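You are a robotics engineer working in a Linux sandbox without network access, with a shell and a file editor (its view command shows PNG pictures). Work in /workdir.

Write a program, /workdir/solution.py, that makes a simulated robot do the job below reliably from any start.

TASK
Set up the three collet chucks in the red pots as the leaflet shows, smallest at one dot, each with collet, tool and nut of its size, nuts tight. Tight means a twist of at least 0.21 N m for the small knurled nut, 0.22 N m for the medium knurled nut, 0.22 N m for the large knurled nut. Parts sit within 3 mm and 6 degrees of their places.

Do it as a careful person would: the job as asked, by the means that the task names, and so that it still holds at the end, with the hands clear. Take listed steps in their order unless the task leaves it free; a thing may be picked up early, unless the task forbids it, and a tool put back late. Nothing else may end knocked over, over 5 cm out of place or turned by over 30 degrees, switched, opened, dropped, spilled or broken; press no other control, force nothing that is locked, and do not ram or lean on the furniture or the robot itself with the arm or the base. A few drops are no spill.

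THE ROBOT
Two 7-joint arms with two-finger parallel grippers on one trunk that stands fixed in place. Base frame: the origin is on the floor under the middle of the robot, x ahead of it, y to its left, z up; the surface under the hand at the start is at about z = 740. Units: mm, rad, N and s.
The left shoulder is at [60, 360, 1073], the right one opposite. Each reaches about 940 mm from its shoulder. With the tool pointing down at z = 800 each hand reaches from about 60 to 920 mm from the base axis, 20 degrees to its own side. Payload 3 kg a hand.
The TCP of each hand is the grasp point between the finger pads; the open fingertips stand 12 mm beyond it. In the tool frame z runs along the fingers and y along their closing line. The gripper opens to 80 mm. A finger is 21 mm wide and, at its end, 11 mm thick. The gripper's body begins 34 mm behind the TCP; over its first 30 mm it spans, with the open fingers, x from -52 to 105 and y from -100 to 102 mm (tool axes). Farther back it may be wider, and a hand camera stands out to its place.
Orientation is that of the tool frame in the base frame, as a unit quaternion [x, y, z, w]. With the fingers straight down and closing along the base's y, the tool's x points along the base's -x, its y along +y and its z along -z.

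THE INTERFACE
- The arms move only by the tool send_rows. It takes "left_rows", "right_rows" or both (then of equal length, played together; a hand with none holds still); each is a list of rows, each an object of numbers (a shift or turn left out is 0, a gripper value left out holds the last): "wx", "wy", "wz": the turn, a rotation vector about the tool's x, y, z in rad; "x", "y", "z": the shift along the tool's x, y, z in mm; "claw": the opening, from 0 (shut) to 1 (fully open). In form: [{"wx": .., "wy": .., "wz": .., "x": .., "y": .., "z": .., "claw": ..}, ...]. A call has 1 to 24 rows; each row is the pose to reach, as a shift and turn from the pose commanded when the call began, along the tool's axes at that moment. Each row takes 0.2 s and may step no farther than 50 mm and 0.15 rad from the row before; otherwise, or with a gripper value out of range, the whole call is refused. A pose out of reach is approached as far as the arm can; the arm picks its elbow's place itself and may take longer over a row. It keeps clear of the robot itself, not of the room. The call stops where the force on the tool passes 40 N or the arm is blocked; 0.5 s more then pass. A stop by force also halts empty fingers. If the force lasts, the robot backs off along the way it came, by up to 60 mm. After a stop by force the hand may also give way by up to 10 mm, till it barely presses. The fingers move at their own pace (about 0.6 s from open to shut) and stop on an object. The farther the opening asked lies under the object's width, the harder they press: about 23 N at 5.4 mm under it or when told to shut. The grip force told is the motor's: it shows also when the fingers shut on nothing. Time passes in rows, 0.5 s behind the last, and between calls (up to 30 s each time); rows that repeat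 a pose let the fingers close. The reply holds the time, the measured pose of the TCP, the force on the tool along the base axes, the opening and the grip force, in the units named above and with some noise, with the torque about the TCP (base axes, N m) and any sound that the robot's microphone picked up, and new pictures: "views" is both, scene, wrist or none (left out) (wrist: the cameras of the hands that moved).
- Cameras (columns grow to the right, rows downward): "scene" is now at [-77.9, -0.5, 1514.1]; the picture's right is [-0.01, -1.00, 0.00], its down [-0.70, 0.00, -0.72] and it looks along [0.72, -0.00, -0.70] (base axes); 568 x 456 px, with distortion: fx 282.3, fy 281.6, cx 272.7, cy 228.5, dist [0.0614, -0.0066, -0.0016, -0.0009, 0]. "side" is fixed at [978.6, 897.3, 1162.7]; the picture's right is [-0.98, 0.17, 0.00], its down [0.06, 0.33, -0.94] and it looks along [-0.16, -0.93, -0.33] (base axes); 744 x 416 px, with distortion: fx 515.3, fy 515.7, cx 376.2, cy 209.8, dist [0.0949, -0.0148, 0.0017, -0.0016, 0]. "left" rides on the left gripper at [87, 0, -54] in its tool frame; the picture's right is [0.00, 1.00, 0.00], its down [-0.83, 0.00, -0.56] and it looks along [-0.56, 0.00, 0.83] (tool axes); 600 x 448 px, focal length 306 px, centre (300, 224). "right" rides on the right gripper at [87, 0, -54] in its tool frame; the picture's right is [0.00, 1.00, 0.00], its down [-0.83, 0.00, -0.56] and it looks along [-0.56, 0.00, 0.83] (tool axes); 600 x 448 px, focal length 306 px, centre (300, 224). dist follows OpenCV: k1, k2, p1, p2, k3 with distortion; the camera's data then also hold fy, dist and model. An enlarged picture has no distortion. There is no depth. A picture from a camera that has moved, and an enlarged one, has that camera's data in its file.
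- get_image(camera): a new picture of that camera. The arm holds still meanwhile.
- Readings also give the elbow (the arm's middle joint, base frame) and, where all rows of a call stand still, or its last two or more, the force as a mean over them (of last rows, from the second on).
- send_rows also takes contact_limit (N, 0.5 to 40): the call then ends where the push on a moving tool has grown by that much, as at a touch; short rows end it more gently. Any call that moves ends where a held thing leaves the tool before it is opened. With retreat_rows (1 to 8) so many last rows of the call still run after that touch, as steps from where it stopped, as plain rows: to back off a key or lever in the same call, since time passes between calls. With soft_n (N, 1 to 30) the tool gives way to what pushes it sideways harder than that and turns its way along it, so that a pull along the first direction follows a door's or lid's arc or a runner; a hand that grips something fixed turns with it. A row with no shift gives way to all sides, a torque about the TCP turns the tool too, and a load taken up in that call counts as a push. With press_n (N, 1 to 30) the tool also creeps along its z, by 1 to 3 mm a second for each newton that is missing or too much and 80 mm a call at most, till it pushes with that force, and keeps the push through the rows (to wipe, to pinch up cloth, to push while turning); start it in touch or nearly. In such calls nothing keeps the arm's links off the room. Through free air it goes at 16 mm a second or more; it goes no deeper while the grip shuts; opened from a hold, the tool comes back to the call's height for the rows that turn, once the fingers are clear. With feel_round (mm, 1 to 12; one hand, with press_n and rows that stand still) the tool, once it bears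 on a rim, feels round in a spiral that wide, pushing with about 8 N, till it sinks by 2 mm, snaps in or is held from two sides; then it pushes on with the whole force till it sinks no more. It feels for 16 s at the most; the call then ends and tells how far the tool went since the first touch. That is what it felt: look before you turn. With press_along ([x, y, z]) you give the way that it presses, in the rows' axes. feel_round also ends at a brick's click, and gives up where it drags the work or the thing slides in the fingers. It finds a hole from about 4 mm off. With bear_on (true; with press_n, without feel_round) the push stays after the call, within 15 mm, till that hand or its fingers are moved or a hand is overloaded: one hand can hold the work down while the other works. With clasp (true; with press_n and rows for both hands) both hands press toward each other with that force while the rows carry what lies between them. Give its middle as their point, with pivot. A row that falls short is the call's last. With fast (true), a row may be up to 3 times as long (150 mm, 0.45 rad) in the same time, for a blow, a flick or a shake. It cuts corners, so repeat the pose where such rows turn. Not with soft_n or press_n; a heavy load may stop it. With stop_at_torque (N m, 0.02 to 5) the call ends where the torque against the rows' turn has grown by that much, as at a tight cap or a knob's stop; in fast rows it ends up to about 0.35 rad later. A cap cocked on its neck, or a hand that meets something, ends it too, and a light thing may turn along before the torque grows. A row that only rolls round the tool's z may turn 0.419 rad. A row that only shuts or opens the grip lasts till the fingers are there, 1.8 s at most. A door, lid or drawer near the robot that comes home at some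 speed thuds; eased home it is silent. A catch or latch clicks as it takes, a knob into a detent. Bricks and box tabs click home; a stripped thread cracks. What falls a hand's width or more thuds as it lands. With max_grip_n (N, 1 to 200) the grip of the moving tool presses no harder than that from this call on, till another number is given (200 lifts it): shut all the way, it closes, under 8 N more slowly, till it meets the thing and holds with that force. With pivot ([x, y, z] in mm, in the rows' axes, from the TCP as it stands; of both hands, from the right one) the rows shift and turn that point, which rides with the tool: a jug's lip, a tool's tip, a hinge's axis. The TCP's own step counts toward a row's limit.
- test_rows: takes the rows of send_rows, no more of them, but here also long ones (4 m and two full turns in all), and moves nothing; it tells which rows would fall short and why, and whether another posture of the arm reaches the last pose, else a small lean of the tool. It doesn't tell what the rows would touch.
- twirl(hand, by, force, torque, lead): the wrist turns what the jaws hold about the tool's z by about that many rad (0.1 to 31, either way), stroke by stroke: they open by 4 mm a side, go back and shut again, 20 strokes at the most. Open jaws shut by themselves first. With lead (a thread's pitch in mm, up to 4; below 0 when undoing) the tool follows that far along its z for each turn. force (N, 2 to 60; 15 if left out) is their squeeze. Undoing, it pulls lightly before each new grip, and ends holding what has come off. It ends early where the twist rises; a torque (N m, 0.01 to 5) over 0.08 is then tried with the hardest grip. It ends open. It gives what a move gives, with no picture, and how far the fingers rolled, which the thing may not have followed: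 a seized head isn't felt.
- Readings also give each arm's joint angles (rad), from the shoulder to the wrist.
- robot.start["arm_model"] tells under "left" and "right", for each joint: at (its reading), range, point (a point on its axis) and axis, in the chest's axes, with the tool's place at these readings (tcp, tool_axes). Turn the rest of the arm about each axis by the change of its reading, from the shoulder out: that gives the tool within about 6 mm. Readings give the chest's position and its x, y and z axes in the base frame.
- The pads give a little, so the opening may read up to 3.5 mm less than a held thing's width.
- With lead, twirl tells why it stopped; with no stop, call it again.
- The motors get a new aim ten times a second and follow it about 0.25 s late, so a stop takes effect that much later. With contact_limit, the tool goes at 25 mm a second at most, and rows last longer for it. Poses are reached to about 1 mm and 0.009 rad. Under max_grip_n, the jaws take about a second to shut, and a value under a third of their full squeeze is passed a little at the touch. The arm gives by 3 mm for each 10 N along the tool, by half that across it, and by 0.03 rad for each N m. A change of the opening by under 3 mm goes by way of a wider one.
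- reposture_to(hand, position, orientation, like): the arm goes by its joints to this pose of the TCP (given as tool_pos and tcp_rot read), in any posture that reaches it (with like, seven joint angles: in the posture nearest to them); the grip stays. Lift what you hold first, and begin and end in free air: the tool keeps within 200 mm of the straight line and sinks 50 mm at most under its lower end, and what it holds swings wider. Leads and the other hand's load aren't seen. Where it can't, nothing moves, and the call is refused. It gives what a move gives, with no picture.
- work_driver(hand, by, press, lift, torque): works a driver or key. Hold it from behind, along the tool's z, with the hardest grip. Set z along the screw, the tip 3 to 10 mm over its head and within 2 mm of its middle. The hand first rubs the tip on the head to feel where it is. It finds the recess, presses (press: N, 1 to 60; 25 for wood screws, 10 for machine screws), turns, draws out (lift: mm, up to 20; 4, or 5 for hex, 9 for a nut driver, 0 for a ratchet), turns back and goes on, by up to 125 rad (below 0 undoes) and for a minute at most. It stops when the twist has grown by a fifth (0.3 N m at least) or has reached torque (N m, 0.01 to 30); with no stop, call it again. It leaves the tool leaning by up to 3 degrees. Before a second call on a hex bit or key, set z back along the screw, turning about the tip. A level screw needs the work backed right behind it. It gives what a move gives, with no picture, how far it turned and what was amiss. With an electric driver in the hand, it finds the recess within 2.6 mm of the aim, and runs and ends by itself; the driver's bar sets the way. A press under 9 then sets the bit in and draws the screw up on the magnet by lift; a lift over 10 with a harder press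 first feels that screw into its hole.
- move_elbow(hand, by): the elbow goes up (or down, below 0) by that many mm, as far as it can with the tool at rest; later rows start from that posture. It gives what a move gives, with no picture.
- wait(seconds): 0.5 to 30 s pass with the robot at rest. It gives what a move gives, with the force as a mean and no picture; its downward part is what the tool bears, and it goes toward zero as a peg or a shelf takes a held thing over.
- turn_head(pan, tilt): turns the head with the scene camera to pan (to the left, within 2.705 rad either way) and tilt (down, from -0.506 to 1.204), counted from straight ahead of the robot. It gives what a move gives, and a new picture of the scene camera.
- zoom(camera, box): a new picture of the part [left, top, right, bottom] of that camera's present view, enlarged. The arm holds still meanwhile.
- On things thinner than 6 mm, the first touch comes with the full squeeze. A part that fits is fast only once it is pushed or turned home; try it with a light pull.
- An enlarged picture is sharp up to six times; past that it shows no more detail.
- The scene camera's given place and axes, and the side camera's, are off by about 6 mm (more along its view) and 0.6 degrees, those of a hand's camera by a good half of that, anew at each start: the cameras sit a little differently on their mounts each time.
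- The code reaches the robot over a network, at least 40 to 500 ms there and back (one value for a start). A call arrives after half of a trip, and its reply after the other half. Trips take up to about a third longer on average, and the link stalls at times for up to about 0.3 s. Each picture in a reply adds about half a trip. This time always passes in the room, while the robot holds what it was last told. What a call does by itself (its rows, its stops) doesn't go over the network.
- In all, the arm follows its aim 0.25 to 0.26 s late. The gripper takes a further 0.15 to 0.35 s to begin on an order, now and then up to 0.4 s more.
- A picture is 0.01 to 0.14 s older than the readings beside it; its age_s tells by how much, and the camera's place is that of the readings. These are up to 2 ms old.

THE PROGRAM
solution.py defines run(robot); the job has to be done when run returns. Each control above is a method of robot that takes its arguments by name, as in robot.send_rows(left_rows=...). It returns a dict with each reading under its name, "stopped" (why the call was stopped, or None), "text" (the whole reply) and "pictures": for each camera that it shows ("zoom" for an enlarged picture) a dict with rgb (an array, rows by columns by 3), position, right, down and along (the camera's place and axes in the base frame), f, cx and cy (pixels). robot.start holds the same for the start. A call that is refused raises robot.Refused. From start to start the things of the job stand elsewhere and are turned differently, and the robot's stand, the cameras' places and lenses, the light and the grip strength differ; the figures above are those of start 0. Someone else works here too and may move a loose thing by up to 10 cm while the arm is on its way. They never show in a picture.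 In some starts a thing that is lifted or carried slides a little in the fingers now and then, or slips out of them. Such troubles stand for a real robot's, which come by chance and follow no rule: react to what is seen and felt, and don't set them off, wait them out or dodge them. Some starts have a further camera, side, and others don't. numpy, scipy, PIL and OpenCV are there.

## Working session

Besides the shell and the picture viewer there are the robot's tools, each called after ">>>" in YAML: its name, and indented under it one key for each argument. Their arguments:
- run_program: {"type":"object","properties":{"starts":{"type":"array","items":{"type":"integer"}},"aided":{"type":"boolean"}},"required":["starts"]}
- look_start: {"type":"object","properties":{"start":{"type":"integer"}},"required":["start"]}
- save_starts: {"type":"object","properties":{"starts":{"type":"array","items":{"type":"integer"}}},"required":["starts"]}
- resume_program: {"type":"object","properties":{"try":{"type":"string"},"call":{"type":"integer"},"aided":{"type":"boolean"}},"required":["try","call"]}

Start 0 reads:
time_s: 0.0
left_tool_pos: [671.9, 131.0, 1029.0]
left_tcp_rot: [0.0, 1.0, 0.0, 0.0]
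left_contact_force: [-0.1, -1.3, -0.1]
left_moment: [0.0, 0.01, -0.02]
left_finger_gap: 79.8
left_grip_force: 0.2
left_joint angles: [0.314, 0.354, 0.051, 1.7, -0.019, 1.089, 0.37]
left_elbow: [234.8, 297.9, 1339.6]
right_tool_pos: [445.6, -279.4, 1023.4]
right_tcp_rot: [0.0, 1.0, 0.0, 0.0]
right_contact_force: [0.4, 0.0, -0.1]
right_moment: [0.0, -0.02, 0.02]
right_finger_gap: 80.0
right_grip_force: 0.1
right_joint angles: [0.098, -0.412, 0.108, 2.625, 0.054, 0.927, 0.164]
right_elbow: [6.6, -357.7, 1396.3]
chest position: [0.1, 0.0, 1073.0]
chest axes: [[1.0, 0.0, 0.0], [0.0, 1.0, 0.0], [0.0, 0.0, 1.0]]
head pan, tilt: [-0.005, 0.771]
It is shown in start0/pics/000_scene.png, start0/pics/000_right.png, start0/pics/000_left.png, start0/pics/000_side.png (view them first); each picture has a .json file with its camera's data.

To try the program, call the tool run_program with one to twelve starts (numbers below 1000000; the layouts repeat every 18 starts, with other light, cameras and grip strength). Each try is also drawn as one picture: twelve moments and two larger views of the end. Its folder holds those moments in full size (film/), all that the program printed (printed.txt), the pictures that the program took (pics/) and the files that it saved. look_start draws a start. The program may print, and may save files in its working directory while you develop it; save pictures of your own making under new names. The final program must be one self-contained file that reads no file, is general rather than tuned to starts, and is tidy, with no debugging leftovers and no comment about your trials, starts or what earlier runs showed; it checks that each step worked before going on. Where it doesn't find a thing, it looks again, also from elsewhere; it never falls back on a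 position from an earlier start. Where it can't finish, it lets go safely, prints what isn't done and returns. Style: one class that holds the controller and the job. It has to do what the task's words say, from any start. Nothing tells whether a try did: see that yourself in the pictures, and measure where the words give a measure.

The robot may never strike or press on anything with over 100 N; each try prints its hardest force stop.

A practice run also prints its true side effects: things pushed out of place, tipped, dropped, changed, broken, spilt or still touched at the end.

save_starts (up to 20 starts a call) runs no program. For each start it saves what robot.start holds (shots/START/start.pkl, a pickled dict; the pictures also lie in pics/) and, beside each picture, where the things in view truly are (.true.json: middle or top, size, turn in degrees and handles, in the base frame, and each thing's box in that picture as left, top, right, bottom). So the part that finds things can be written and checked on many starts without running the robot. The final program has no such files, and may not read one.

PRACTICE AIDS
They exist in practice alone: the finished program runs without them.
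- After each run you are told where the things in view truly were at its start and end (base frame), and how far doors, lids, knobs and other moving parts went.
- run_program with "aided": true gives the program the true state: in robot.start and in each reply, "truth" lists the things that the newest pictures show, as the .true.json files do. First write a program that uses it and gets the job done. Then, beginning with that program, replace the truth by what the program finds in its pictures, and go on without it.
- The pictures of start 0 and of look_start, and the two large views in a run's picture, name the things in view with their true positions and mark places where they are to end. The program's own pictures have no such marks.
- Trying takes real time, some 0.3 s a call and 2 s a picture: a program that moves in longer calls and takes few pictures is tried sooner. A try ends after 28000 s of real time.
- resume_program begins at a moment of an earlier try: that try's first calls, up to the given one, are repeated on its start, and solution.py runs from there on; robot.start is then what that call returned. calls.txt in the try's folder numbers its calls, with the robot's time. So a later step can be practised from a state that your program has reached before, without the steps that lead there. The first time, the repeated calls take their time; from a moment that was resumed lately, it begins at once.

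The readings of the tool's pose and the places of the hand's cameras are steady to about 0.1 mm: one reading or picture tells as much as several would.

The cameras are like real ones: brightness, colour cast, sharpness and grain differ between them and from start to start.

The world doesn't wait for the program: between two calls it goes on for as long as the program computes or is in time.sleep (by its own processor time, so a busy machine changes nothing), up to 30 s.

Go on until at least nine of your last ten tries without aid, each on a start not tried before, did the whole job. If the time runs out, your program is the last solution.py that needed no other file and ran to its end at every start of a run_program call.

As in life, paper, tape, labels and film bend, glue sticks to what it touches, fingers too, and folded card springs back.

```bash
cd /workdir; ls -laR . | head -60; nproc; free -g; python3 -c "import cv2, scipy, numpy; print(cv2.__version__, scipy.__version__, numpy.__version__)"
```

```text
.:
total 16
drwxr-xr-x  4 agent agent 4096 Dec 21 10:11 .
drwxr-xr-x 22 root  root  4096 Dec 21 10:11 ..
drwxr-xr-x  2 agent agent 4096 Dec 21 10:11 pics
drwxr-xr-x  3 agent agent 4096 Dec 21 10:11 start0

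./pics:
total 8
drwxr-xr-x 2 agent agent 4096 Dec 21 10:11 .
drwxr-xr-x 4 agent agent 4096 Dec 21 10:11 ..

./start0:
total 12
drwxr-xr-x 3 agent agent 4096 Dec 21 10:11 .
drwxr-xr-x 4 agent agent 4096 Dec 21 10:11 ..
drwxr-xr-x 2 agent agent 4096 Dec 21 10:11 pics

./start0/pics:
total 1420
drwxr-xr-x 2 agent agent   4096 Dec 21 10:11 .
drwxr-xr-x 3 agent agent   4096 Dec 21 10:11 ..
-rw-r--r-- 1 agent agent    194 Jan  1  1970 000_left.json
-rw-r--r-- 1 agent agent 336204 Jan  1  1970 000_left.png
-rw-r--r-- 1 agent agent    195 Jan  1  1970 000_right.json
-rw-r--r-- 1 agent agent 342134 Jan  1  1970 000_right.png
-rw-r--r-- 1 agent agent    273 Jan  1  1970 000_scene.json
-rw-r--r-- 1 agent agent 333988 Jan  1  1970 000_scene.png
-rw-r--r-- 1 agent agent    274 Jan  1  1970 000_side.json
-rw-r--r-- 1 agent agent 407566 Jan  1  1970 000_side.png
2
               total        used        free      shared  buff/cache   available
Mem:               3           0           3           0           0           3
Swap:              0           0           0
4.12.0 1.16.1 2.3.5
```

View /workdir/start0/pics/000_scene.png

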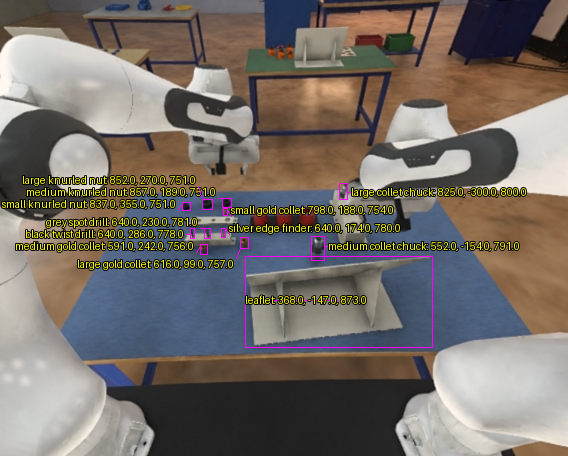

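View /workdir/start0/pics/000_right.png

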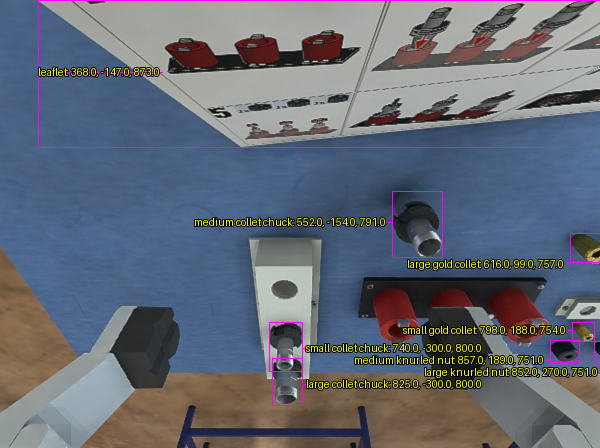

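View /workdir/start0/pics/000_left.png

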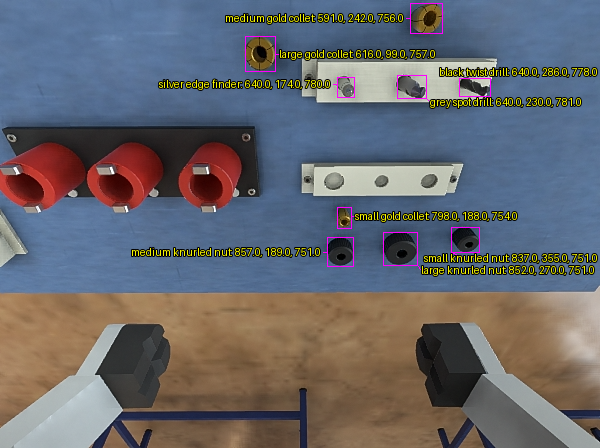

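View /workdir/start0/pics/000_side.png

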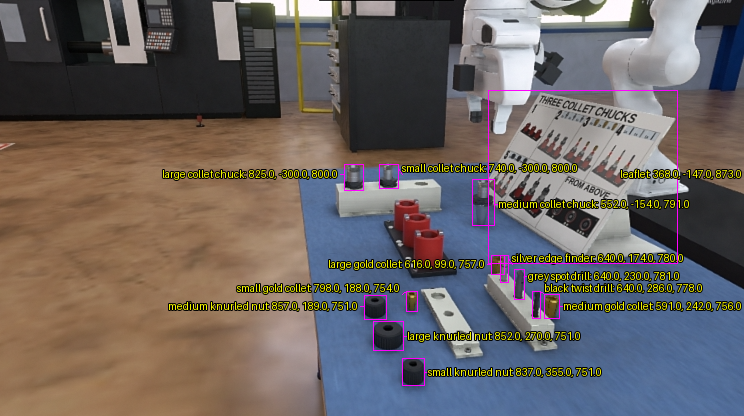

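>>> save_starts:
  starts: [0,1,2,3,4,5,6,7,8,9,10,11,12,13,14,15,16,17]

```text
shots/0: start.pkl, pics/000_scene.true.json, pics/000_right.true.json, pics/000_left.true.json, pics/000_side.true.json
shots/1: start.pkl, pics/000_scene.true.json, pics/000_right.true.json, pics/000_left.true.json, pics/000_side.true.json
shots/2: start.pkl, pics/000_scene.true.json, pics/000_right.true.json, pics/000_left.true.json, pics/000_side.true.json
shots/3: start.pkl, pics/000_scene.true.json, pics/000_right.true.json, pics/000_left.true.json, pics/000_side.true.json
shots/4: start.pkl, pics/000_scene.true.json, pics/000_right.true.json, pics/000_left.true.json, pics/000_side.true.json
shots/5: start.pkl, pics/000_scene.true.json, pics/000_right.true.json, pics/000_left.true.json, pics/000_side.true.json
shots/6: start.pkl, pics/000_scene.true.json, pics/000_right.true.json, pics/000_left.true.json, pics/000_side.true.json
shots/7: start.pkl, pics/000_scene.true.json, pics/000_right.true.json, pics/000_left.true.json, pics/000_side.true.json
shots/8: start.pkl, pics/000_scene.true.json, pics/000_right.true.json, pics/000_left.true.json, pics/000_side.true.json
shots/9: start.pkl, pics/000_scene.true.json, pics/000_right.true.json, pics/000_left.true.json, pics/000_side.true.json
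shots/10: start.pkl, pics/000_scene.true.json, pics/000_right.true.json, pics/000_left.true.json, pics/000_side.true.json
shots/11: start.pkl, pics/000_scene.true.json, pics/000_right.true.json, pics/000_left.true.json, pics/000_side.true.json
shots/12: start.pkl, pics/000_scene.true.json, pics/000_right.true.json, pics/000_left.true.json, pics/000_side.true.json
shots/13: start.pkl, pics/000_scene.true.json, pics/000_right.true.json, pics/000_left.true.json, pics/000_side.true.json
shots/14: start.pkl, pics/000_scene.true.json, pics/000_right.true.json, pics/000_left.true.json, pics/000_side.true.json
shots/15: start.pkl, pics/000_scene.true.json, pics/000_right.true.json, pics/000_left.true.json, pics/000_side.true.json
shots/16: start.pkl, pics/000_scene.true.json, pics/000_right.true.json, pics/000_left.true.json, pics/000_side.true.json
shots/17: start.pkl, pics/000_scene.true.json, pics/000_right.true.json, pics/000_left.true.json, pics/000_side.true.json
```

```bash
cd /workdir; cat start0/pics/*.json; ls -R . | head -60
```

```text
{"position": [585.4, 130.5, 1081.9], "right": [0.0001, 1.0, -0.0006], "down": [0.8276, 0.0003, 0.5614], "along": [0.5614, -0.0006, -0.8276], "f": 305.8, "cx": 300.0, "cy": 224.0, "age_s": 0.046}{"position": [359.1, -278.9, 1077.2], "right": [0.0002, 1.0, -0.0009], "down": [0.8277, 0.0004, 0.5612], "along": [0.5612, -0.0009, -0.8277], "f": 305.8, "cx": 300.0, "cy": 224.0, "age_s": 0.023}{"position": [-77.9, -0.5, 1514.1], "right": [-0.0055, -1.0, 0.0], "down": [-0.6973, 0.0038, -0.7168], "along": [0.7167, -0.0039, -0.6973], "f": 282.3, "cx": 272.7, "cy": 228.5, "fy": 281.6, "dist": [0.0614, -0.0066, -0.0016, -0.0009, 0], "model": "radial", "age_s": 0.035}{"position": [978.6, 897.3, 1162.7], "right": [-0.9849, 0.173, 0.0], "down": [0.0575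, 0.3275, -0.9431], "along": [-0.1632, -0.9289, -0.3325], "f": 515.3, "cx": 376.2, "cy": 209.8, "fy": 515.7, "dist": [0.0949, -0.0148, 0.0017, -0.0016, 0], "model": "radial", "age_s": 0.042}.:
pics
shots
start0

./pics:

./shots:
0
1
10
11
12
13
14
15
16
17
2
3
4
5
6
7
8
9

./shots/0:
pics
start.pkl

./shots/0/pics:
000_left.json
000_left.png
000_left.true.json
000_right.json
000_right.png
000_right.true.json
000_scene.json
000_scene.png
000_scene.true.json
000_side.json
000_side.png
000_side.true.json

./shots/1:
pics
start.pkl

./shots/1/pics:
000_left.json
000_left.png
000_left.true.json
000_right.json
000_right.png
000_right.true.json
000_scene.json
000_scene.png
000_scene.true.json
000_side.json
```

```bash
cd /workdir; cat shots/0/pics/*.true.json; python3 -c "
import pickle
d=pickle.load(open('shots/0/start.pkl','rb'))
for k,v in d.items():
    if k=='pictures':
        for c,p in v.items(): print(c,{a:(b.shape if hasattr(b,'shape') else b) for a,b in p.items()})
    else: print(k,repr(v))
"
```

```text
{"time_s": 0.0, "things": [{"name": "small collet chuck", "centre": [740.0, -300.0, 800.0], "size": [46.0, 43.0, 102.0], "yaw": 115.0, "tilt": 0, "foot_top_z": [749.0, 851.0]}, {"name": "small gold collet", "centre": [798.0, 188.0, 754.0], "size": [17.0, 17.0, 28.0], "yaw": -131.0, "tilt": 0, "foot_top_z": [740.0, 767.0], "box": [337, 207, 351, 228]}, {"name": "black twist drill", "centre": [640.0, 286.0, 778.0], "size": [8.0, 8.0, 66.0], "yaw": 90.0, "tilt": 0, "foot_top_z": [745.0, 810.0], "box": [459, 78, 490, 96]}, {"name": "medium collet chuck", "centre": [552.0, -154.0, 791.0], "size": [46.0, 43.0, 102.0], "yaw": -34.0, "tilt": 0, "foot_top_z": [740.0, 842.0]}, {"name": "medium gold collet", "centre": [591.0, 242.0, 756.0], "size": [21.0, 21.0, 32.0], "yaw":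 40.0, "tilt": 0, "foot_top_z": [740.0, 772.0], "box": [410, 3, 442, 33]}, {"name": "silver edge finder", "centre": [640.0, 174.0, 780.0], "size": [10.0, 10.0, 70.0], "yaw": 130.0, "tilt": 0, "foot_top_z": [745.0, 814.0], "box": [337, 77, 354, 97]}, {"name": "large collet chuck", "centre": [825.0, -300.0, 800.0], "size": [46.0, 43.0, 102.0], "yaw": 130.0, "tilt": 0, "foot_top_z": [749.0, 851.0]}, {"name": "large gold collet", "centre": [616.0, 99.0, 757.0], "size": [26.0, 26.0, 34.0], "yaw": -123.0, "tilt": 0, "foot_top_z": [740.0, 774.0], "box": [245, 36, 275, 71]}, {"name": "grey spot drill", "centre": [640.0, 230.0, 781.0], "size": [12.0, 12.0, 72.0], "yaw": 170.0, "tilt": 0, "foot_top_z": [745.0, 817.0], "box": [397, 75, 426, 98]}, {"name": "small knurled nut", "centre": [837.0, 355.0, 751.0], "size": [28.0, 28.0, 22.0], "yaw": -103.0, "tilt": 0, "foot_top_z": [740.0, 763.0], "box": [451, 227, 479, 252]}, {"name": "medium knurled nut", "centre": [857.0, 189.0, 751.0], "size": [34.0, 34.0, 22.0], "yaw": -148.0, "tilt": 0, "foot_top_z": [740.0, 763.0], "box": [327, 237, 353, 266]}, {"name": "large knurled nut", "centre": [852.0, 270.0, 751.0], "size": [42.0, 42.0, 22.0], "yaw": 125.0, "tilt": 0, "foot_top_z": [740.0, 763.0], "box": [383, 232, 417, 265]}, {"name": "leaflet", "centre": [368.0, -147.0, 873.0], "size": [420.0, 193.0, 265.0], "yaw": 96.0, "tilt": 0, "foot_top_z": [740.0, 1005.0]}]}{"time_s": 0.0, "things": [{"name": "small collet chuck", "centre": [740.0, -300.0, 800.0], "size": [46.0, 43.0, 102.0], "yaw": 115.0, "tilt": 0, "foot_top_z": [749.0, 851.0], "box": [269, 322, 302, 371]}, {"name": "small gold collet", "centre": [798.0, 188.0, 754.0], "size": [17.0, 17.0, 28.0], "yaw": -131.0, "tilt": 0, "foot_top_z": [740.0, 767.0], "box": [572, 322, 594, 341]},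 {"name": "black twist drill", "centre": [640.0, 286.0, 778.0], "size": [8.0, 8.0, 66.0], "yaw": 90.0, "tilt": 0, "foot_top_z": [745.0, 810.0]}, {"name": "medium collet chuck", "centre": [552.0, -154.0, 791.0], "size": [46.0, 43.0, 102.0], "yaw": -34.0, "tilt": 0, "foot_top_z": [740.0, 842.0], "box": [392, 191, 442, 257]}, {"name": "medium gold collet", "centre": [591.0, 242.0, 756.0], "size": [21.0, 21.0, 32.0], "yaw": 40.0, "tilt": 0, "foot_top_z": [740.0, 772.0]}, {"name": "silver edge finder", "centre": [640.0, 174.0, 780.0], "size": [10.0, 10.0, 70.0], "yaw": 130.0, "tilt": 0, "foot_top_z": [745.0, 814.0]}, {"name": "large collet chuck", "centre": [825.0, -300.0, 800.0], "size": [46.0, 43.0, 102.0], "yaw": 130.0, "tilt": 0, "foot_top_z": [749.0, 851.0], "box": [272, 358, 302, 405]}, {"name": "large gold collet", "centre": [616.0, 99.0, 757.0], "size": [26.0, 26.0, 34.0], "yaw": -123.0, "tilt": 0, "foot_top_z": [740.0, 774.0], "box": [570, 233, 600, 262]}, {"name": "grey spot drill", "centre": [640.0, 230.0, 781.0], "size": [12.0, 12.0, 72.0], "yaw": 170.0, "tilt": 0, "foot_top_z": [745.0, 817.0]}, {"name": "small knurled nut", "centre": [837.0, 355.0, 751.0], "size": [28.0, 28.0, 22.0], "yaw": -103.0, "tilt": 0, "foot_top_z": [740.0, 763.0]}, {"name": "medium knurled nut", "centre": [857.0, 189.0, 751.0], "size": [34.0, 34.0, 22.0], "yaw": -148.0, "tilt": 0, "foot_top_z": [740.0, 763.0], "box": [550, 340, 579, 362]}, {"name": "large knurled nut", "centre": [852.0, 270.0, 751.0], "size": [42.0, 42.0, 22.0], "yaw": 125.0, "tilt": 0, "foot_top_z": [740.0, 763.0], "box": [594, 341, 600, 355]}, {"name": "leaflet", "centre": [368.0, -147.0, 873.0], "size": [420.0, 193.0, 265.0], "yaw": 96.0, "tilt": 0, "foot_top_z": [740.0, 1005.0], "box": [38, 0, 600, 147]}]}{"time_s": 0.0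, "things": [{"name": "small collet chuck", "centre": [740.0, -300.0, 800.0], "size": [46.0, 43.0, 102.0], "yaw": 115.0, "tilt": 0, "foot_top_z": [749.0, 851.0]}, {"name": "small gold collet", "centre": [798.0, 188.0, 754.0], "size": [17.0, 17.0, 28.0], "yaw": -131.0, "tilt": 0, "foot_top_z": [740.0, 767.0], "box": [223, 208, 227, 215]}, {"name": "black twist drill", "centre": [640.0, 286.0, 778.0], "size": [8.0, 8.0, 66.0], "yaw": 90.0, "tilt": 0, "foot_top_z": [745.0, 810.0], "box": [190, 228, 194, 238]}, {"name": "medium collet chuck", "centre": [552.0, -154.0, 791.0], "size": [46.0, 43.0, 102.0], "yaw": -34.0, "tilt": 0, "foot_top_z": [740.0, 842.0], "box": [311, 236, 324, 260]}, {"name": "medium gold collet", "centre": [591.0, 242.0, 756.0], "size": [21.0, 21.0, 32.0], "yaw": 40.0, "tilt": 0, "foot_top_z": [740.0, 772.0], "box": [200, 244, 207, 254]}, {"name": "silver edge finder", "centre": [640.0, 174.0, 780.0], "size": [10.0, 10.0, 70.0], "yaw": 130.0, "tilt": 0, "foot_top_z": [745.0, 814.0], "box": [221, 228, 225, 237]}, {"name": "large collet chuck", "centre": [825.0, -300.0, 800.0], "size": [46.0, 43.0, 102.0], "yaw": 130.0, "tilt": 0, "foot_top_z": [749.0, 851.0], "box": [339, 183, 347, 199]}, {"name": "large gold collet", "centre": [616.0, 99.0, 757.0], "size": [26.0, 26.0, 34.0], "yaw": -123.0, "tilt": 0, "foot_top_z": [740.0, 774.0], "box": [240, 237, 248, 248]}, {"name": "grey spot drill", "centre": [640.0, 230.0, 781.0], "size": [12.0, 12.0, 72.0], "yaw": 170.0, "tilt": 0, "foot_top_z": [745.0, 817.0], "box": [204, 228, 210, 238]}, {"name": "small knurled nut", "centre": [837.0, 355.0, 751.0], "size": [28.0, 28.0, 22.0], "yaw": -103.0, "tilt": 0, "foot_top_z": [740.0, 763.0], "box": [182, 202, 190, 210]}, {"name": "medium knurled nut", "centre": [857.0,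 189.0, 751.0], "size": [34.0, 34.0, 22.0], "yaw": -148.0, "tilt": 0, "foot_top_z": [740.0, 763.0], "box": [222, 198, 231, 207]}, {"name": "large knurled nut", "centre": [852.0, 270.0, 751.0], "size": [42.0, 42.0, 22.0], "yaw": 125.0, "tilt": 0, "foot_top_z": [740.0, 763.0], "box": [202, 199, 212, 209]}, {"name": "leaflet", "centre": [368.0, -147.0, 873.0], "size": [420.0, 193.0, 265.0], "yaw": 96.0, "tilt": 0, "foot_top_z": [740.0, 1005.0], "box": [245, 256, 432, 347]}]}{"time_s": 0.0, "things": [{"name": "small collet chuck", "centre": [740.0, -300.0, 800.0], "size": [46.0, 43.0, 102.0], "yaw": 115.0, "tilt": 0, "foot_top_z": [749.0, 851.0], "box": [379, 164, 398, 188]}, {"name": "small gold collet", "centre": [798.0, 188.0, 754.0], "size": [17.0, 17.0, 28.0], "yaw": -131.0, "tilt": 0, "foot_top_z": [740.0, 767.0], "box": [406, 291, 417, 311]}, {"name": "black twist drill", "centre": [640.0, 286.0, 778.0], "size": [8.0, 8.0, 66.0], "yaw": 90.0, "tilt": 0, "foot_top_z": [745.0, 810.0], "box": [532, 291, 540, 318]}, {"name": "medium collet chuck", "centre": [552.0, -154.0, 791.0], "size": [46.0, 43.0, 102.0], "yaw": -34.0, "tilt": 0, "foot_top_z": [740.0, 842.0], "box": [472, 179, 494, 225]}, {"name": "medium gold collet", "centre": [591.0, 242.0, 756.0], "size": [21.0, 21.0, 32.0], "yaw": 40.0, "tilt": 0, "foot_top_z": [740.0, 772.0], "box": [544, 294, 559, 318]}, {"name": "silver edge finder", "centre": [640.0, 174.0, 780.0], "size": [10.0, 10.0, 70.0], "yaw": 130.0, "tilt": 0, "foot_top_z": [745.0, 814.0], "box": [500, 255, 508, 282]}, {"name": "large collet chuck", "centre": [825.0, -300.0, 800.0], "size": [46.0, 43.0, 102.0], "yaw": 130.0, "tilt": 0, "foot_top_z": [749.0, 851.0], "box": [344, 164, 363, 190]}, {"name": "large gold collet", "centre": [616.0, 99.0, 757.0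], "size": [26.0, 26.0, 34.0], "yaw": -123.0, "tilt": 0, "foot_top_z": [740.0, 774.0], "box": [491, 255, 504, 274]}, {"name": "grey spot drill", "centre": [640.0, 230.0, 781.0], "size": [12.0, 12.0, 72.0], "yaw": 170.0, "tilt": 0, "foot_top_z": [745.0, 817.0], "box": [514, 269, 524, 299]}, {"name": "small knurled nut", "centre": [837.0, 355.0, 751.0], "size": [28.0, 28.0, 22.0], "yaw": -103.0, "tilt": 0, "foot_top_z": [740.0, 763.0], "box": [402, 358, 424, 385]}, {"name": "medium knurled nut", "centre": [857.0, 189.0, 751.0], "size": [34.0, 34.0, 22.0], "yaw": -148.0, "tilt": 0, "foot_top_z": [740.0, 763.0], "box": [364, 295, 386, 319]}, {"name": "large knurled nut", "centre": [852.0, 270.0, 751.0], "size": [42.0, 42.0, 22.0], "yaw": 125.0, "tilt": 0, "foot_top_z": [740.0, 763.0], "box": [373, 321, 403, 350]}, {"name": "leaflet", "centre": [368.0, -147.0, 873.0], "size": [420.0, 193.0, 265.0], "yaw": 96.0, "tilt": 0, "foot_top_z": [740.0, 1005.0], "box": [488, 90, 677, 263]}]}stopped None
text 'time_s: 0.0\nleft_tool_pos: [671.9, 131.0, 1029.0]\nleft_tcp_rot: [0.0, 1.0, 0.0, 0.0]\nleft_contact_force: [-0.1, -1.3, -0.1]\nleft_moment: [0.0, 0.01, -0.02]\nleft_finger_gap: 79.8\nleft_grip_force: 0.2\nleft_joint angles: [0.314, 0.354, 0.051, 1.7, -0.019, 1.089, 0.37]\nleft_elbow: [234.8, 297.9, 1339.6]\nright_tool_pos: [445.6, -279.4, 1023.4]\nright_tcp_rot: [0.0, 1.0, 0.0, 0.0]\nright_contact_force: [0.4, 0.0, -0.1]\nright_moment: [0.0, -0.02, 0.02]\nright_finger_gap: 80.0\nright_grip_force: 0.1\nright_joint angles: [0.098, -0.412, 0.108, 2.625, 0.054, 0.927, 0.164]\nright_elbow: [6.6, -357.7, 1396.3]\nchest position: [0.1, 0.0, 1073.0]\nchest axes: [[1.0, 0.0, 0.0], [0.0, 1.0, 0.0], [0.0, 0.0, 1.0]]\nhead pan, tilt: [-0.005, 0.771]'
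time_s 0.0
left_tool_pos [671.9, 131.0, 1029.0]
left_tcp_rot [0.0, 1.0, 0.0, 0.0]
left_contact_force [-0.1, -1.3, -0.1]
left_moment [0.0, 0.01, -0.02]
left_finger_gap 79.8
left_grip_force 0.2
left_joint angles [0.314, 0.354, 0.051, 1.7, -0.019, 1.089, 0.37]
left_elbow [234.8, 297.9, 1339.6]
right_tool_pos [445.6, -279.4, 1023.4]
right_tcp_rot [0.0, 1.0, 0.0, 0.0]
right_contact_force [0.4, 0.0, -0.1]
right_moment [0.0, -0.02, 0.02]
right_finger_gap 80.0
right_grip_force 0.1
right_joint angles [0.098, -0.412, 0.108, 2.625, 0.054, 0.927, 0.164]
right_elbow [6.6, -357.7, 1396.3]
chest position [0.1, 0.0, 1073.0]
chest axes [[1.0, 0.0, 0.0], [0.0, 1.0, 0.0], [0.0, 0.0, 1.0]]
head pan, tilt [-0.005, 0.771]
scene {'position': (3,), 'right': (3,), 'down': (3,), 'along': (3,), 'f': 282.3, 'cx': 272.7, 'cy': 228.5, 'fy': 281.6, 'dist': (5,), 'model': 'radial', 'age_s': 0.035, 'rgb': (456, 568, 3)}
right {'position': (3,), 'right': (3,), 'down': (3,), 'along': (3,), 'f': 305.8, 'cx': 300.0, 'cy': 224.0, 'age_s': 0.023, 'rgb': (448, 600, 3)}
left {'position': (3,), 'right': (3,), 'down': (3,), 'along': (3,), 'f': 305.8, 'cx': 300.0, 'cy': 224.0, 'age_s': 0.046, 'rgb': (448, 600, 3)}
side {'position': (3,), 'right': (3,), 'down': (3,), 'along': (3,), 'f': 515.3, 'cx': 376.2, 'cy': 209.8, 'fy': 515.7, 'dist': (5,), 'model': 'radial', 'age_s': 0.042, 'rgb': (416, 744, 3)}
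arm_model {'left': {'at': [0.31433, 0.35395, 0.04992, 1.69925, -0.01955, 1.08891, 0.37036], 'range': [[-2.86234, 2.86234], [-1.72788, 1.72788], [-2.86234, 2.86234], [0.10472, 3.03687], [-2.86234, 2.86234], [-0.57596, 3.12414], [-3.64774, 2.07694]], 'point': [[60.0, 360.0, 0.0], [60.0, 360.0, 0.0], [164.1, 326.1, 296.4], [236.4, 298.3, 267.9], [589.8, 162.8, 163.0], [589.8, 162.8, 163.0], [671.8, 131.0, 56.0]], 'axis': [[0.0, 0.0, -1.0], [0.3092, 0.951, 0.0], [-0.3296, 0.1072, -0.938], [0.3534, 0.9353, -0.0173], [-0.8261, 0.3207, 0.4634], [0.3619, 0.9322, 0.0], [-0.0001, 0.0, 1.0]], 'slides': [False, False, False, False, False, False, False], 'tcp': [671.9, 131.0, -44.0], 'tool_axes': [[-1.0, 0.0, -0.0001], [0.0, 1.0, 0.0], [0.0001, 0.0, -1.0]]}, 'right': {'at': [0.09809, -0.4119, 0.10751, 2.6255, 0.05376, 0.92694, 0.16441], 'range': [[-2.86234, 2.86234], [-1.72788, 1.72788], [-2.86234, 2.86234], [0.10472, 3.03687], [-2.86234, 2.86234], [-0.57596, 3.12414], [-3.64774, 2.07694]], 'point': [[60.0, -360.0, 0.0], [60.0, -360.0, 0.0], [-65.9, -372.4, 289.6], [8.0, -356.2, 322.4], [359.0, -293.5, 157.6], [359.0, -293.5, 157.6], [445.8, -279.1, 50.6]], 'axis': [[0.0, 0.0, 1.0], [-0.0979, 0.9952, 0.0], [-0.3984, -0.0392, 0.9164], [-0.1952, 0.9798, -0.043], [0.7887, 0.1308, -0.6007], [-0.1636, 0.9865, 0.0], [-0.0005, -0.0001, -1.0]], 'slides': [False, False, False, False, False, False, False], 'tcp': [445.7, -279.2, -49.4], 'tool_axes': [[-1.0, 0.0001, 0.0005], [0.0001, 1.0, -0.0001], [-0.0005, -0.0001, -1.0]]}}
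```

```bash
cd /workdir; mkdir -p tmp; python3 -c "
import cv2,numpy as np
for cam in ['scene','side','left','right']:
  for part in range(2):
    ims=[cv2.imread(f'shots/{i}/pics/000_{cam}.png') for i in range(part*9,part*9+9)]
    h,w=ims[0].shape[:2]
    ims=[cv2.resize(i,(w,h)) if i is not None else np.zeros((h,w,3),np.uint8) for i in ims]
    cv2.imwrite(f'tmp/m_{cam}{part}.png',np.vstack([np.hstack(ims[r*3:r*3+3]) for r in range(3)]))
"
```

```text
(no output)
```

View /workdir/tmp/m_side0.png

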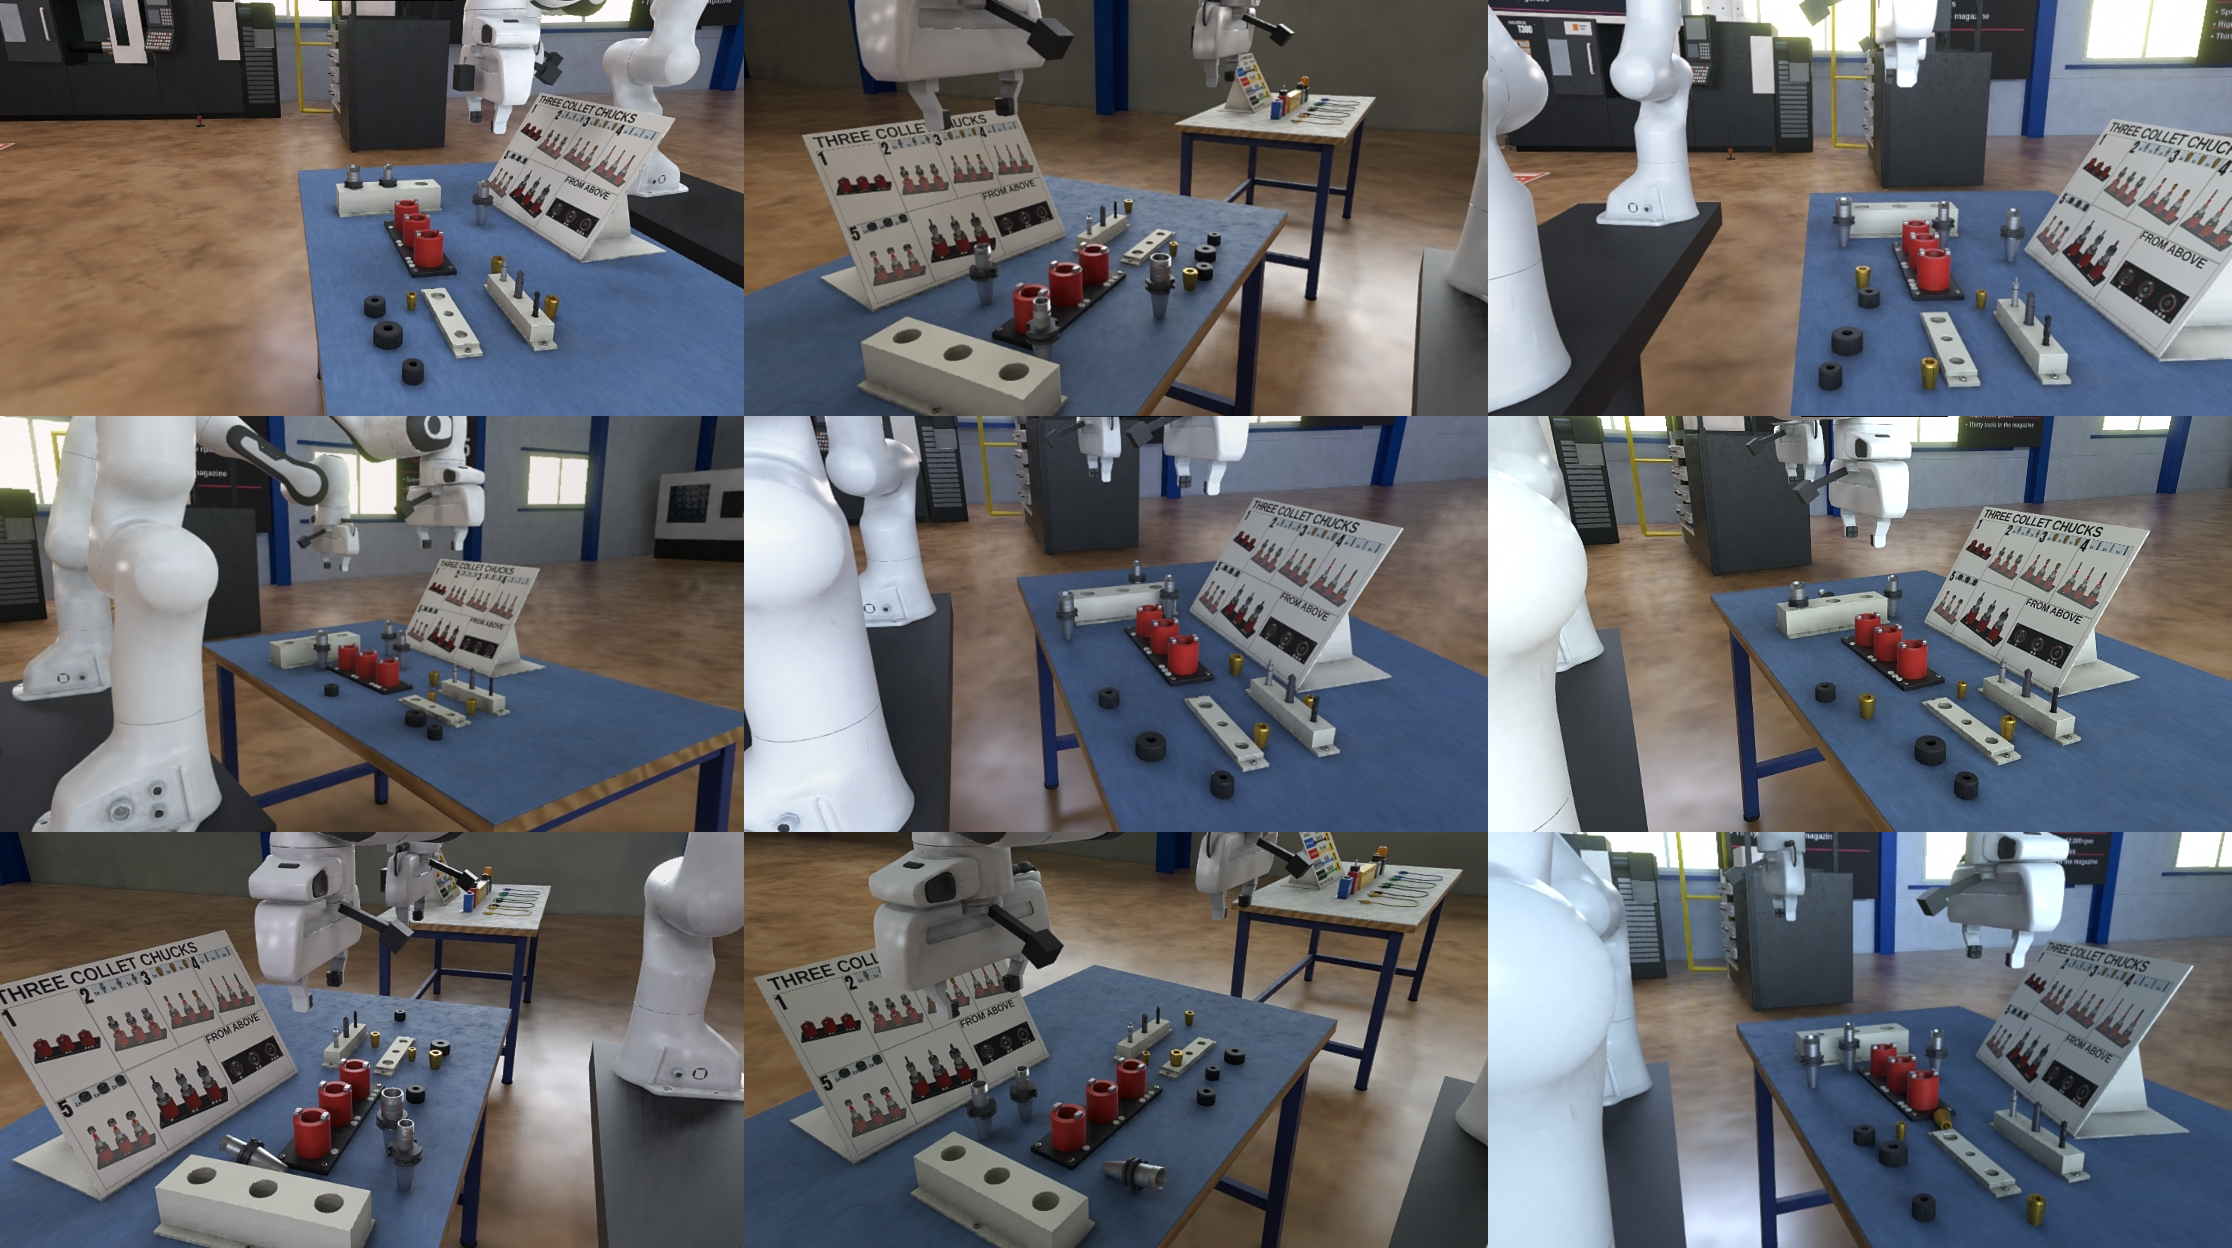

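View /workdir/tmp/m_scene0.png

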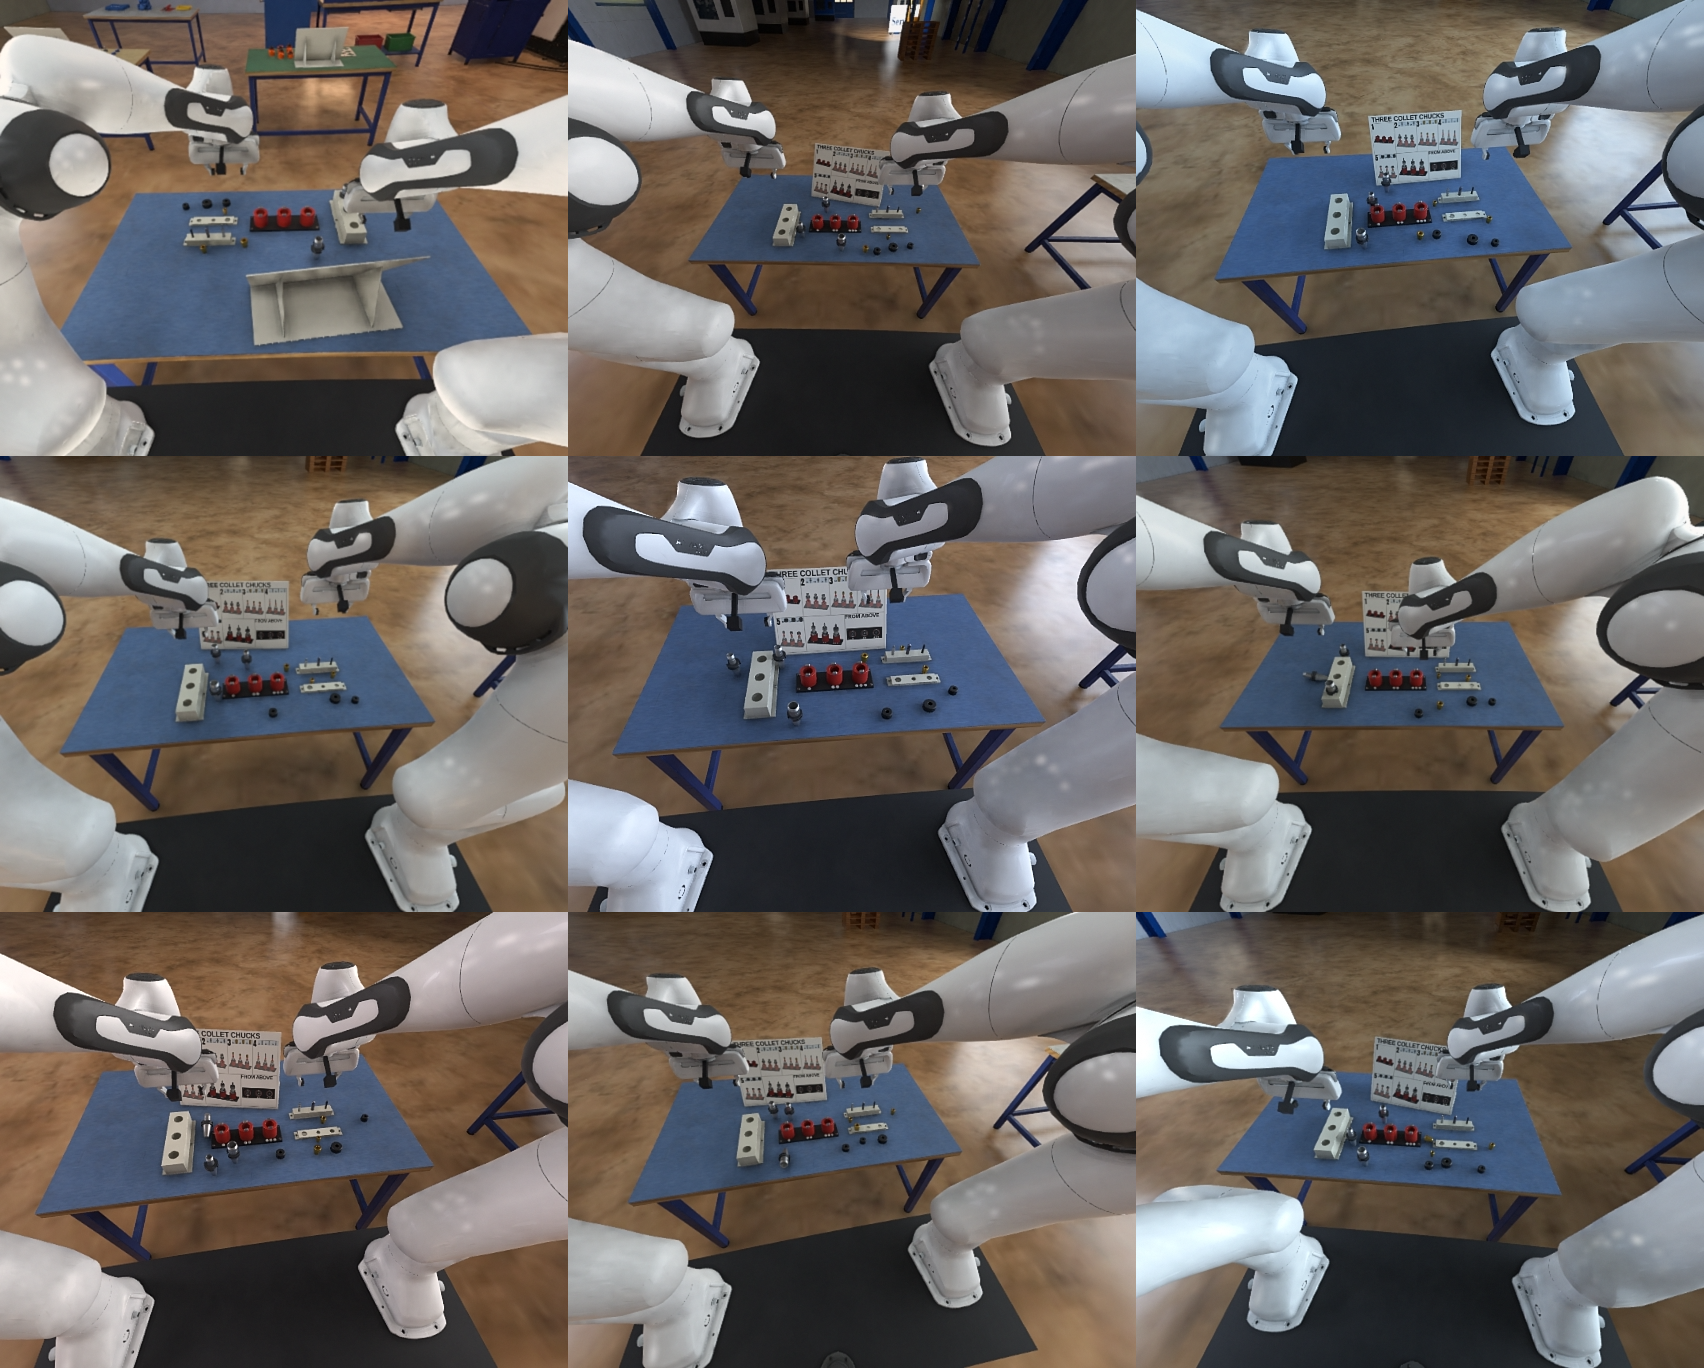

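```bash
cd /workdir; python3 -c "
import json,pickle
for i in range(18):
    t=json.load(open(f'shots/{i}/pics/000_scene.true.json'))['things']
    d=pickle.load(open(f'shots/{i}/start.pkl','rb'))
    print(i,'L',d['left_tool_pos'],'R',d['right_tool_pos'],list(d['pictures']), d['chest position'])
    s=''
    for a in t:
        n=a['name'].split()
        s+=' %s%s(%d,%d,%d%s%s)'%(n[0][:2],n[-1][:3],*a['centre'][:2],a['foot_top_z'][0],(' T%d'%a['tilt']) if a['tilt'] else '',(' y%d'%a['yaw']) if 'leaf' in a['name'] else '')
    print('   ',s)
"
```

```text
0 L [671.9, 131.0, 1029.0] R [445.6, -279.4, 1023.4] ['scene', 'right', 'left', 'side'] [0.1, 0.0, 1073.0]
     smchu(740,-300,749) smcol(798,188,740) bldri(640,286,745) mechu(552,-154,740) mecol(591,242,740) sifin(640,174,745) lachu(825,-300,749) lacol(616,99,740) grdri(640,230,745) smnut(837,355,740) menut(857,189,740) lanut(852,270,740) lelea(368,-147,740 y96)
1 L [584.4, 316.9, 1101.3] R [508.1, -206.5, 1091.4] ['scene', 'right', 'left', 'side'] [-0.1, 0.0, 1072.9]
     smchu(598,212,740) smcol(591,-215,740) bldri(760,-286,745) mechu(790,105,740) mecol(790,-407,740) sifin(760,-174,745) lachu(518,15,740) lacol(511,-97,740) grdri(760,-230,745) smnut(540,-313,740) menut(505,-152,740) lanut(530,-231,740)
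2 L [624.6, 218.0, 1080.4] R [523.9, -357.9, 1094.7] ['scene', 'right', 'left', 'side'] [-0.1, 0.1, 1072.9]
     smchu(678,59,740) smcol(680,-213,740) bldri(710,-386,745) mechu(797,-6,740) mecol(559,-421,740) sifin(710,-274,745) lachu(480,98,740) lacol(503,-123,740) grdri(710,-330,745) smnut(444,-410,740) menut(508,-192,740) lanut(467,-327,740)
3 L [651.6, 205.0, 1007.5] R [632.3, -262.0, 1083.5] ['scene', 'right', 'left', 'side'] [0.0, 0.1, 1072.8]
     smchu(749,29,740) smcol(632,-239,740) bldri(710,-336,745) mechu(801,163,740) mecol(658,-335,740) sifin(710,-224,745) lachu(576,151,740) lacol(719,-142,740) grdri(710,-280,745) smnut(518,-388,740) menut(485,-61,740) lanut(532,-313,740) lelea(984,31,740 y-94)
4 L [499.9, 164.1, 1069.5] R [559.0, -186.4, 1080.6] ['scene', 'right', 'left', 'side'] [-0.0, 0.1, 1073.1]
     smchu(629,294,740) smcol(701,-322,740) bldri(660,-386,745) mechu(656,139,740) mecol(584,-379,740) sifin(660,-274,745) lachu(402,81,740) lacol(662,-169,740) grdri(660,-330,745) smnut(487,-450,740) menut(412,-208,740) lanut(431,-352,740) lelea(815,-53,740 y-89)
5 L [550.8, 324.7, 1067.5] R [519.6, -49.4, 1008.8] ['scene', 'right', 'left', 'side'] [0.0, 0.3, 1073.0]
     smchu(644,408,723 T74) smcol(654,-144,740) bldri(710,-286,745) mechu(767,297,740) mecol(638,-275,740) sifin(710,-174,745) lachu(525,300,749) lacol(484,-133,740) grdri(710,-230,745) smnut(508,-353,740) menut(450,-47,740) lanut(511,-270,740) lelea(895,-2,740 y-91)
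6 L [516.4, 157.4, 1028.2] R [507.8, -223.0, 1038.5] ['scene', 'right', 'left', 'side'] [-0.1, -0.1, 1073.0]
     smchu(418,124,740) smcol(513,-270,740) bldri(660,-336,745) mechu(633,150,728 T76) mecol(607,-314,740) sifin(660,-224,745) lachu(459,51,740) lacol(460,-252,740) grdri(660,-280,745) smnut(601,-487,740) menut(465,-116,740) lanut(467,-328,740) lelea(842,44,740 y-101)
7 L [591.1, 254.9, 1065.4] R [490.7, -175.6, 1091.7] ['scene', 'right', 'left', 'side'] [-0.0, -0.2, 1072.9]
     smchu(727,75,740) smcol(660,-206,740) bldri(710,-336,745) mechu(748,148,740) mecol(678,-427,740) sifin(710,-224,745) lachu(488,109,718 T74) lacol(600,-224,745) grdri(710,-280,745) smnut(525,-235,740) menut(498,-152,740) lanut(519,-325,740)
8 L [399.2, 342.7, 1066.5] R [571.8, -122.3, 1034.0] ['scene', 'right', 'left', 'side'] [0.2, -0.0, 1073.1]
     smchu(519,305,740) smcol(486,-34,740) bldri(660,-186,745) mechu(667,194,740) mecol(545,-282,740) sifin(660,-74,745) lachu(418,233,740) lacol(570,-17,735 T82) grdri(660,-130,745) smnut(428,-227,740) menut(430,-22,740) lanut(448,-92,740) lelea(874,67,740 y-101)
9 L [499.8, 476.8, 1030.4] R [565.0, -36.7, 1060.6] ['scene', 'right', 'left', 'side'] [-0.0, 0.1, 1073.0]
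     smchu(580,476,740) smcol(514,-182,740) bldri(660,-236,745) mechu(706,444,740) mecol(601,-265,740) sifin(660,-124,745) lachu(469,449,740) lacol(495,-114,740) grdri(660,-180,745) smnut(404,-310,740) menut(393,58,740) lanut(408,-207,740) lelea(911,46,740 y-79)
10 L [486.7, 277.1, 1096.3] R [499.8, -157.0, 1095.7] ['scene', 'right', 'left', 'side'] [0.1, -0.1, 1073.1]
     smchu(665,245,740) smcol(600,-180,745) bldri(710,-236,745) mechu(722,106,740) mecol(569,-241,740) sifin(710,-124,745) lachu(519,242,740) lacol(535,-74,740) grdri(710,-180,745) smnut(507,-245,740) menut(448,24,740) lanut(453,-133,740)
11 L [547.2, 248.0, 1098.8] R [610.2, -243.4, 1088.5] ['scene', 'right', 'left', 'side'] [0.0, -0.1, 1073.0]
     smchu(562,227,727 T48) smcol(578,-230,740) bldri(610,-286,745) mechu(598,81,740) mecol(551,-354,740) sifin(610,-174,745) lachu(455,65,740) lacol(500,-174,745) grdri(610,-230,745) smnut(420,-256,740) menut(387,-95,740) lanut(396,-158,740) lelea(795,-12,740 y-84)
12 L [561.8, 228.6, 1088.8] R [599.8, -257.5, 1062.4] ['scene', 'right', 'left', 'side'] [-0.0, 0.0, 1072.9]
     smchu(655,103,740) smcol(468,-131,740) bldri(660,-236,745) mechu(720,228,740) mecol(600,-390,740) sifin(660,-124,745) lachu(440,89,740) lacol(654,-19,740) grdri(660,-180,745) smnut(484,-293,740) menut(495,-57,740) lanut(402,-83,740)
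13 L [563.5, 404.3, 1044.1] R [649.6, -167.8, 1009.3] ['scene', 'right', 'left', 'side'] [-0.0, 0.2, 1073.1]
     smchu(601,251,740) smcol(682,-206,740) bldri(760,-236,745) mechu(839,274,719 T74) mecol(581,-187,740) sifin(760,-124,745) lachu(522,218,740) lacol(731,-59,740) grdri(760,-180,745) smnut(600,-305,740) menut(575,-131,740) lanut(514,-199,740)
14 L [672.5, 177.8, 1049.2] R [601.4, -337.7, 1063.0] ['scene', 'right', 'left', 'side'] [0.0, -0.0, 1073.1]
     smchu(627,83,740) smcol(581,-311,740) bldri(660,-386,745) mechu(691,9,740) mecol(484,-373,740) sifin(660,-274,745) lachu(450,20,740) lacol(678,-175,740) grdri(660,-330,745) smnut(395,-473,740) menut(391,-104,740) lanut(391,-317,740) lelea(883,37,740 y-94)
15 L [515.7, 333.6, 1045.4] R [547.8, -91.1, 1009.2] ['scene', 'right', 'left', 'side'] [0.1, -0.1, 1073.0]
     smchu(674,480,740) smcol(649,-96,740) bldri(710,-186,745) mechu(749,209,740) mecol(636,-190,740) sifin(710,-74,745) lachu(488,209,740) lacol(544,-20,740) grdri(710,-130,745) smnut(533,-266,740) menut(448,-100,740) lanut(497,-172,740)
16 L [470.7, 392.6, 1038.9] R [480.4, -66.7, 1038.3] ['scene', 'right', 'left', 'side'] [-0.1, -0.2, 1072.9]
     smchu(577,442,740) smcol(565,-241,740) bldri(710,-286,745) mechu(723,388,740) mecol(665,-297,740) sifin(710,-174,745) lachu(445,239,740) lacol(542,-89,740) grdri(710,-230,745) smnut(512,-301,740) menut(457,-130,740) lanut(474,-218,740)
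17 L [547.1, 330.4, 1024.6] R [665.4, -191.4, 1022.9] ['scene', 'right', 'left', 'side'] [-0.2, -0.0, 1073.1]
     smchu(359,119,740) smcol(558,-230,740) bldri(610,-286,745) mechu(634,183,722 T74) mecol(444,-312,740) sifin(610,-174,745) lachu(363,416,718 T74) lacol(350,-27,740) grdri(610,-230,745) smnut(420,-416,740) menut(432,-141,740) lanut(376,-235,740) lelea(773,-42,740 y-79)
```

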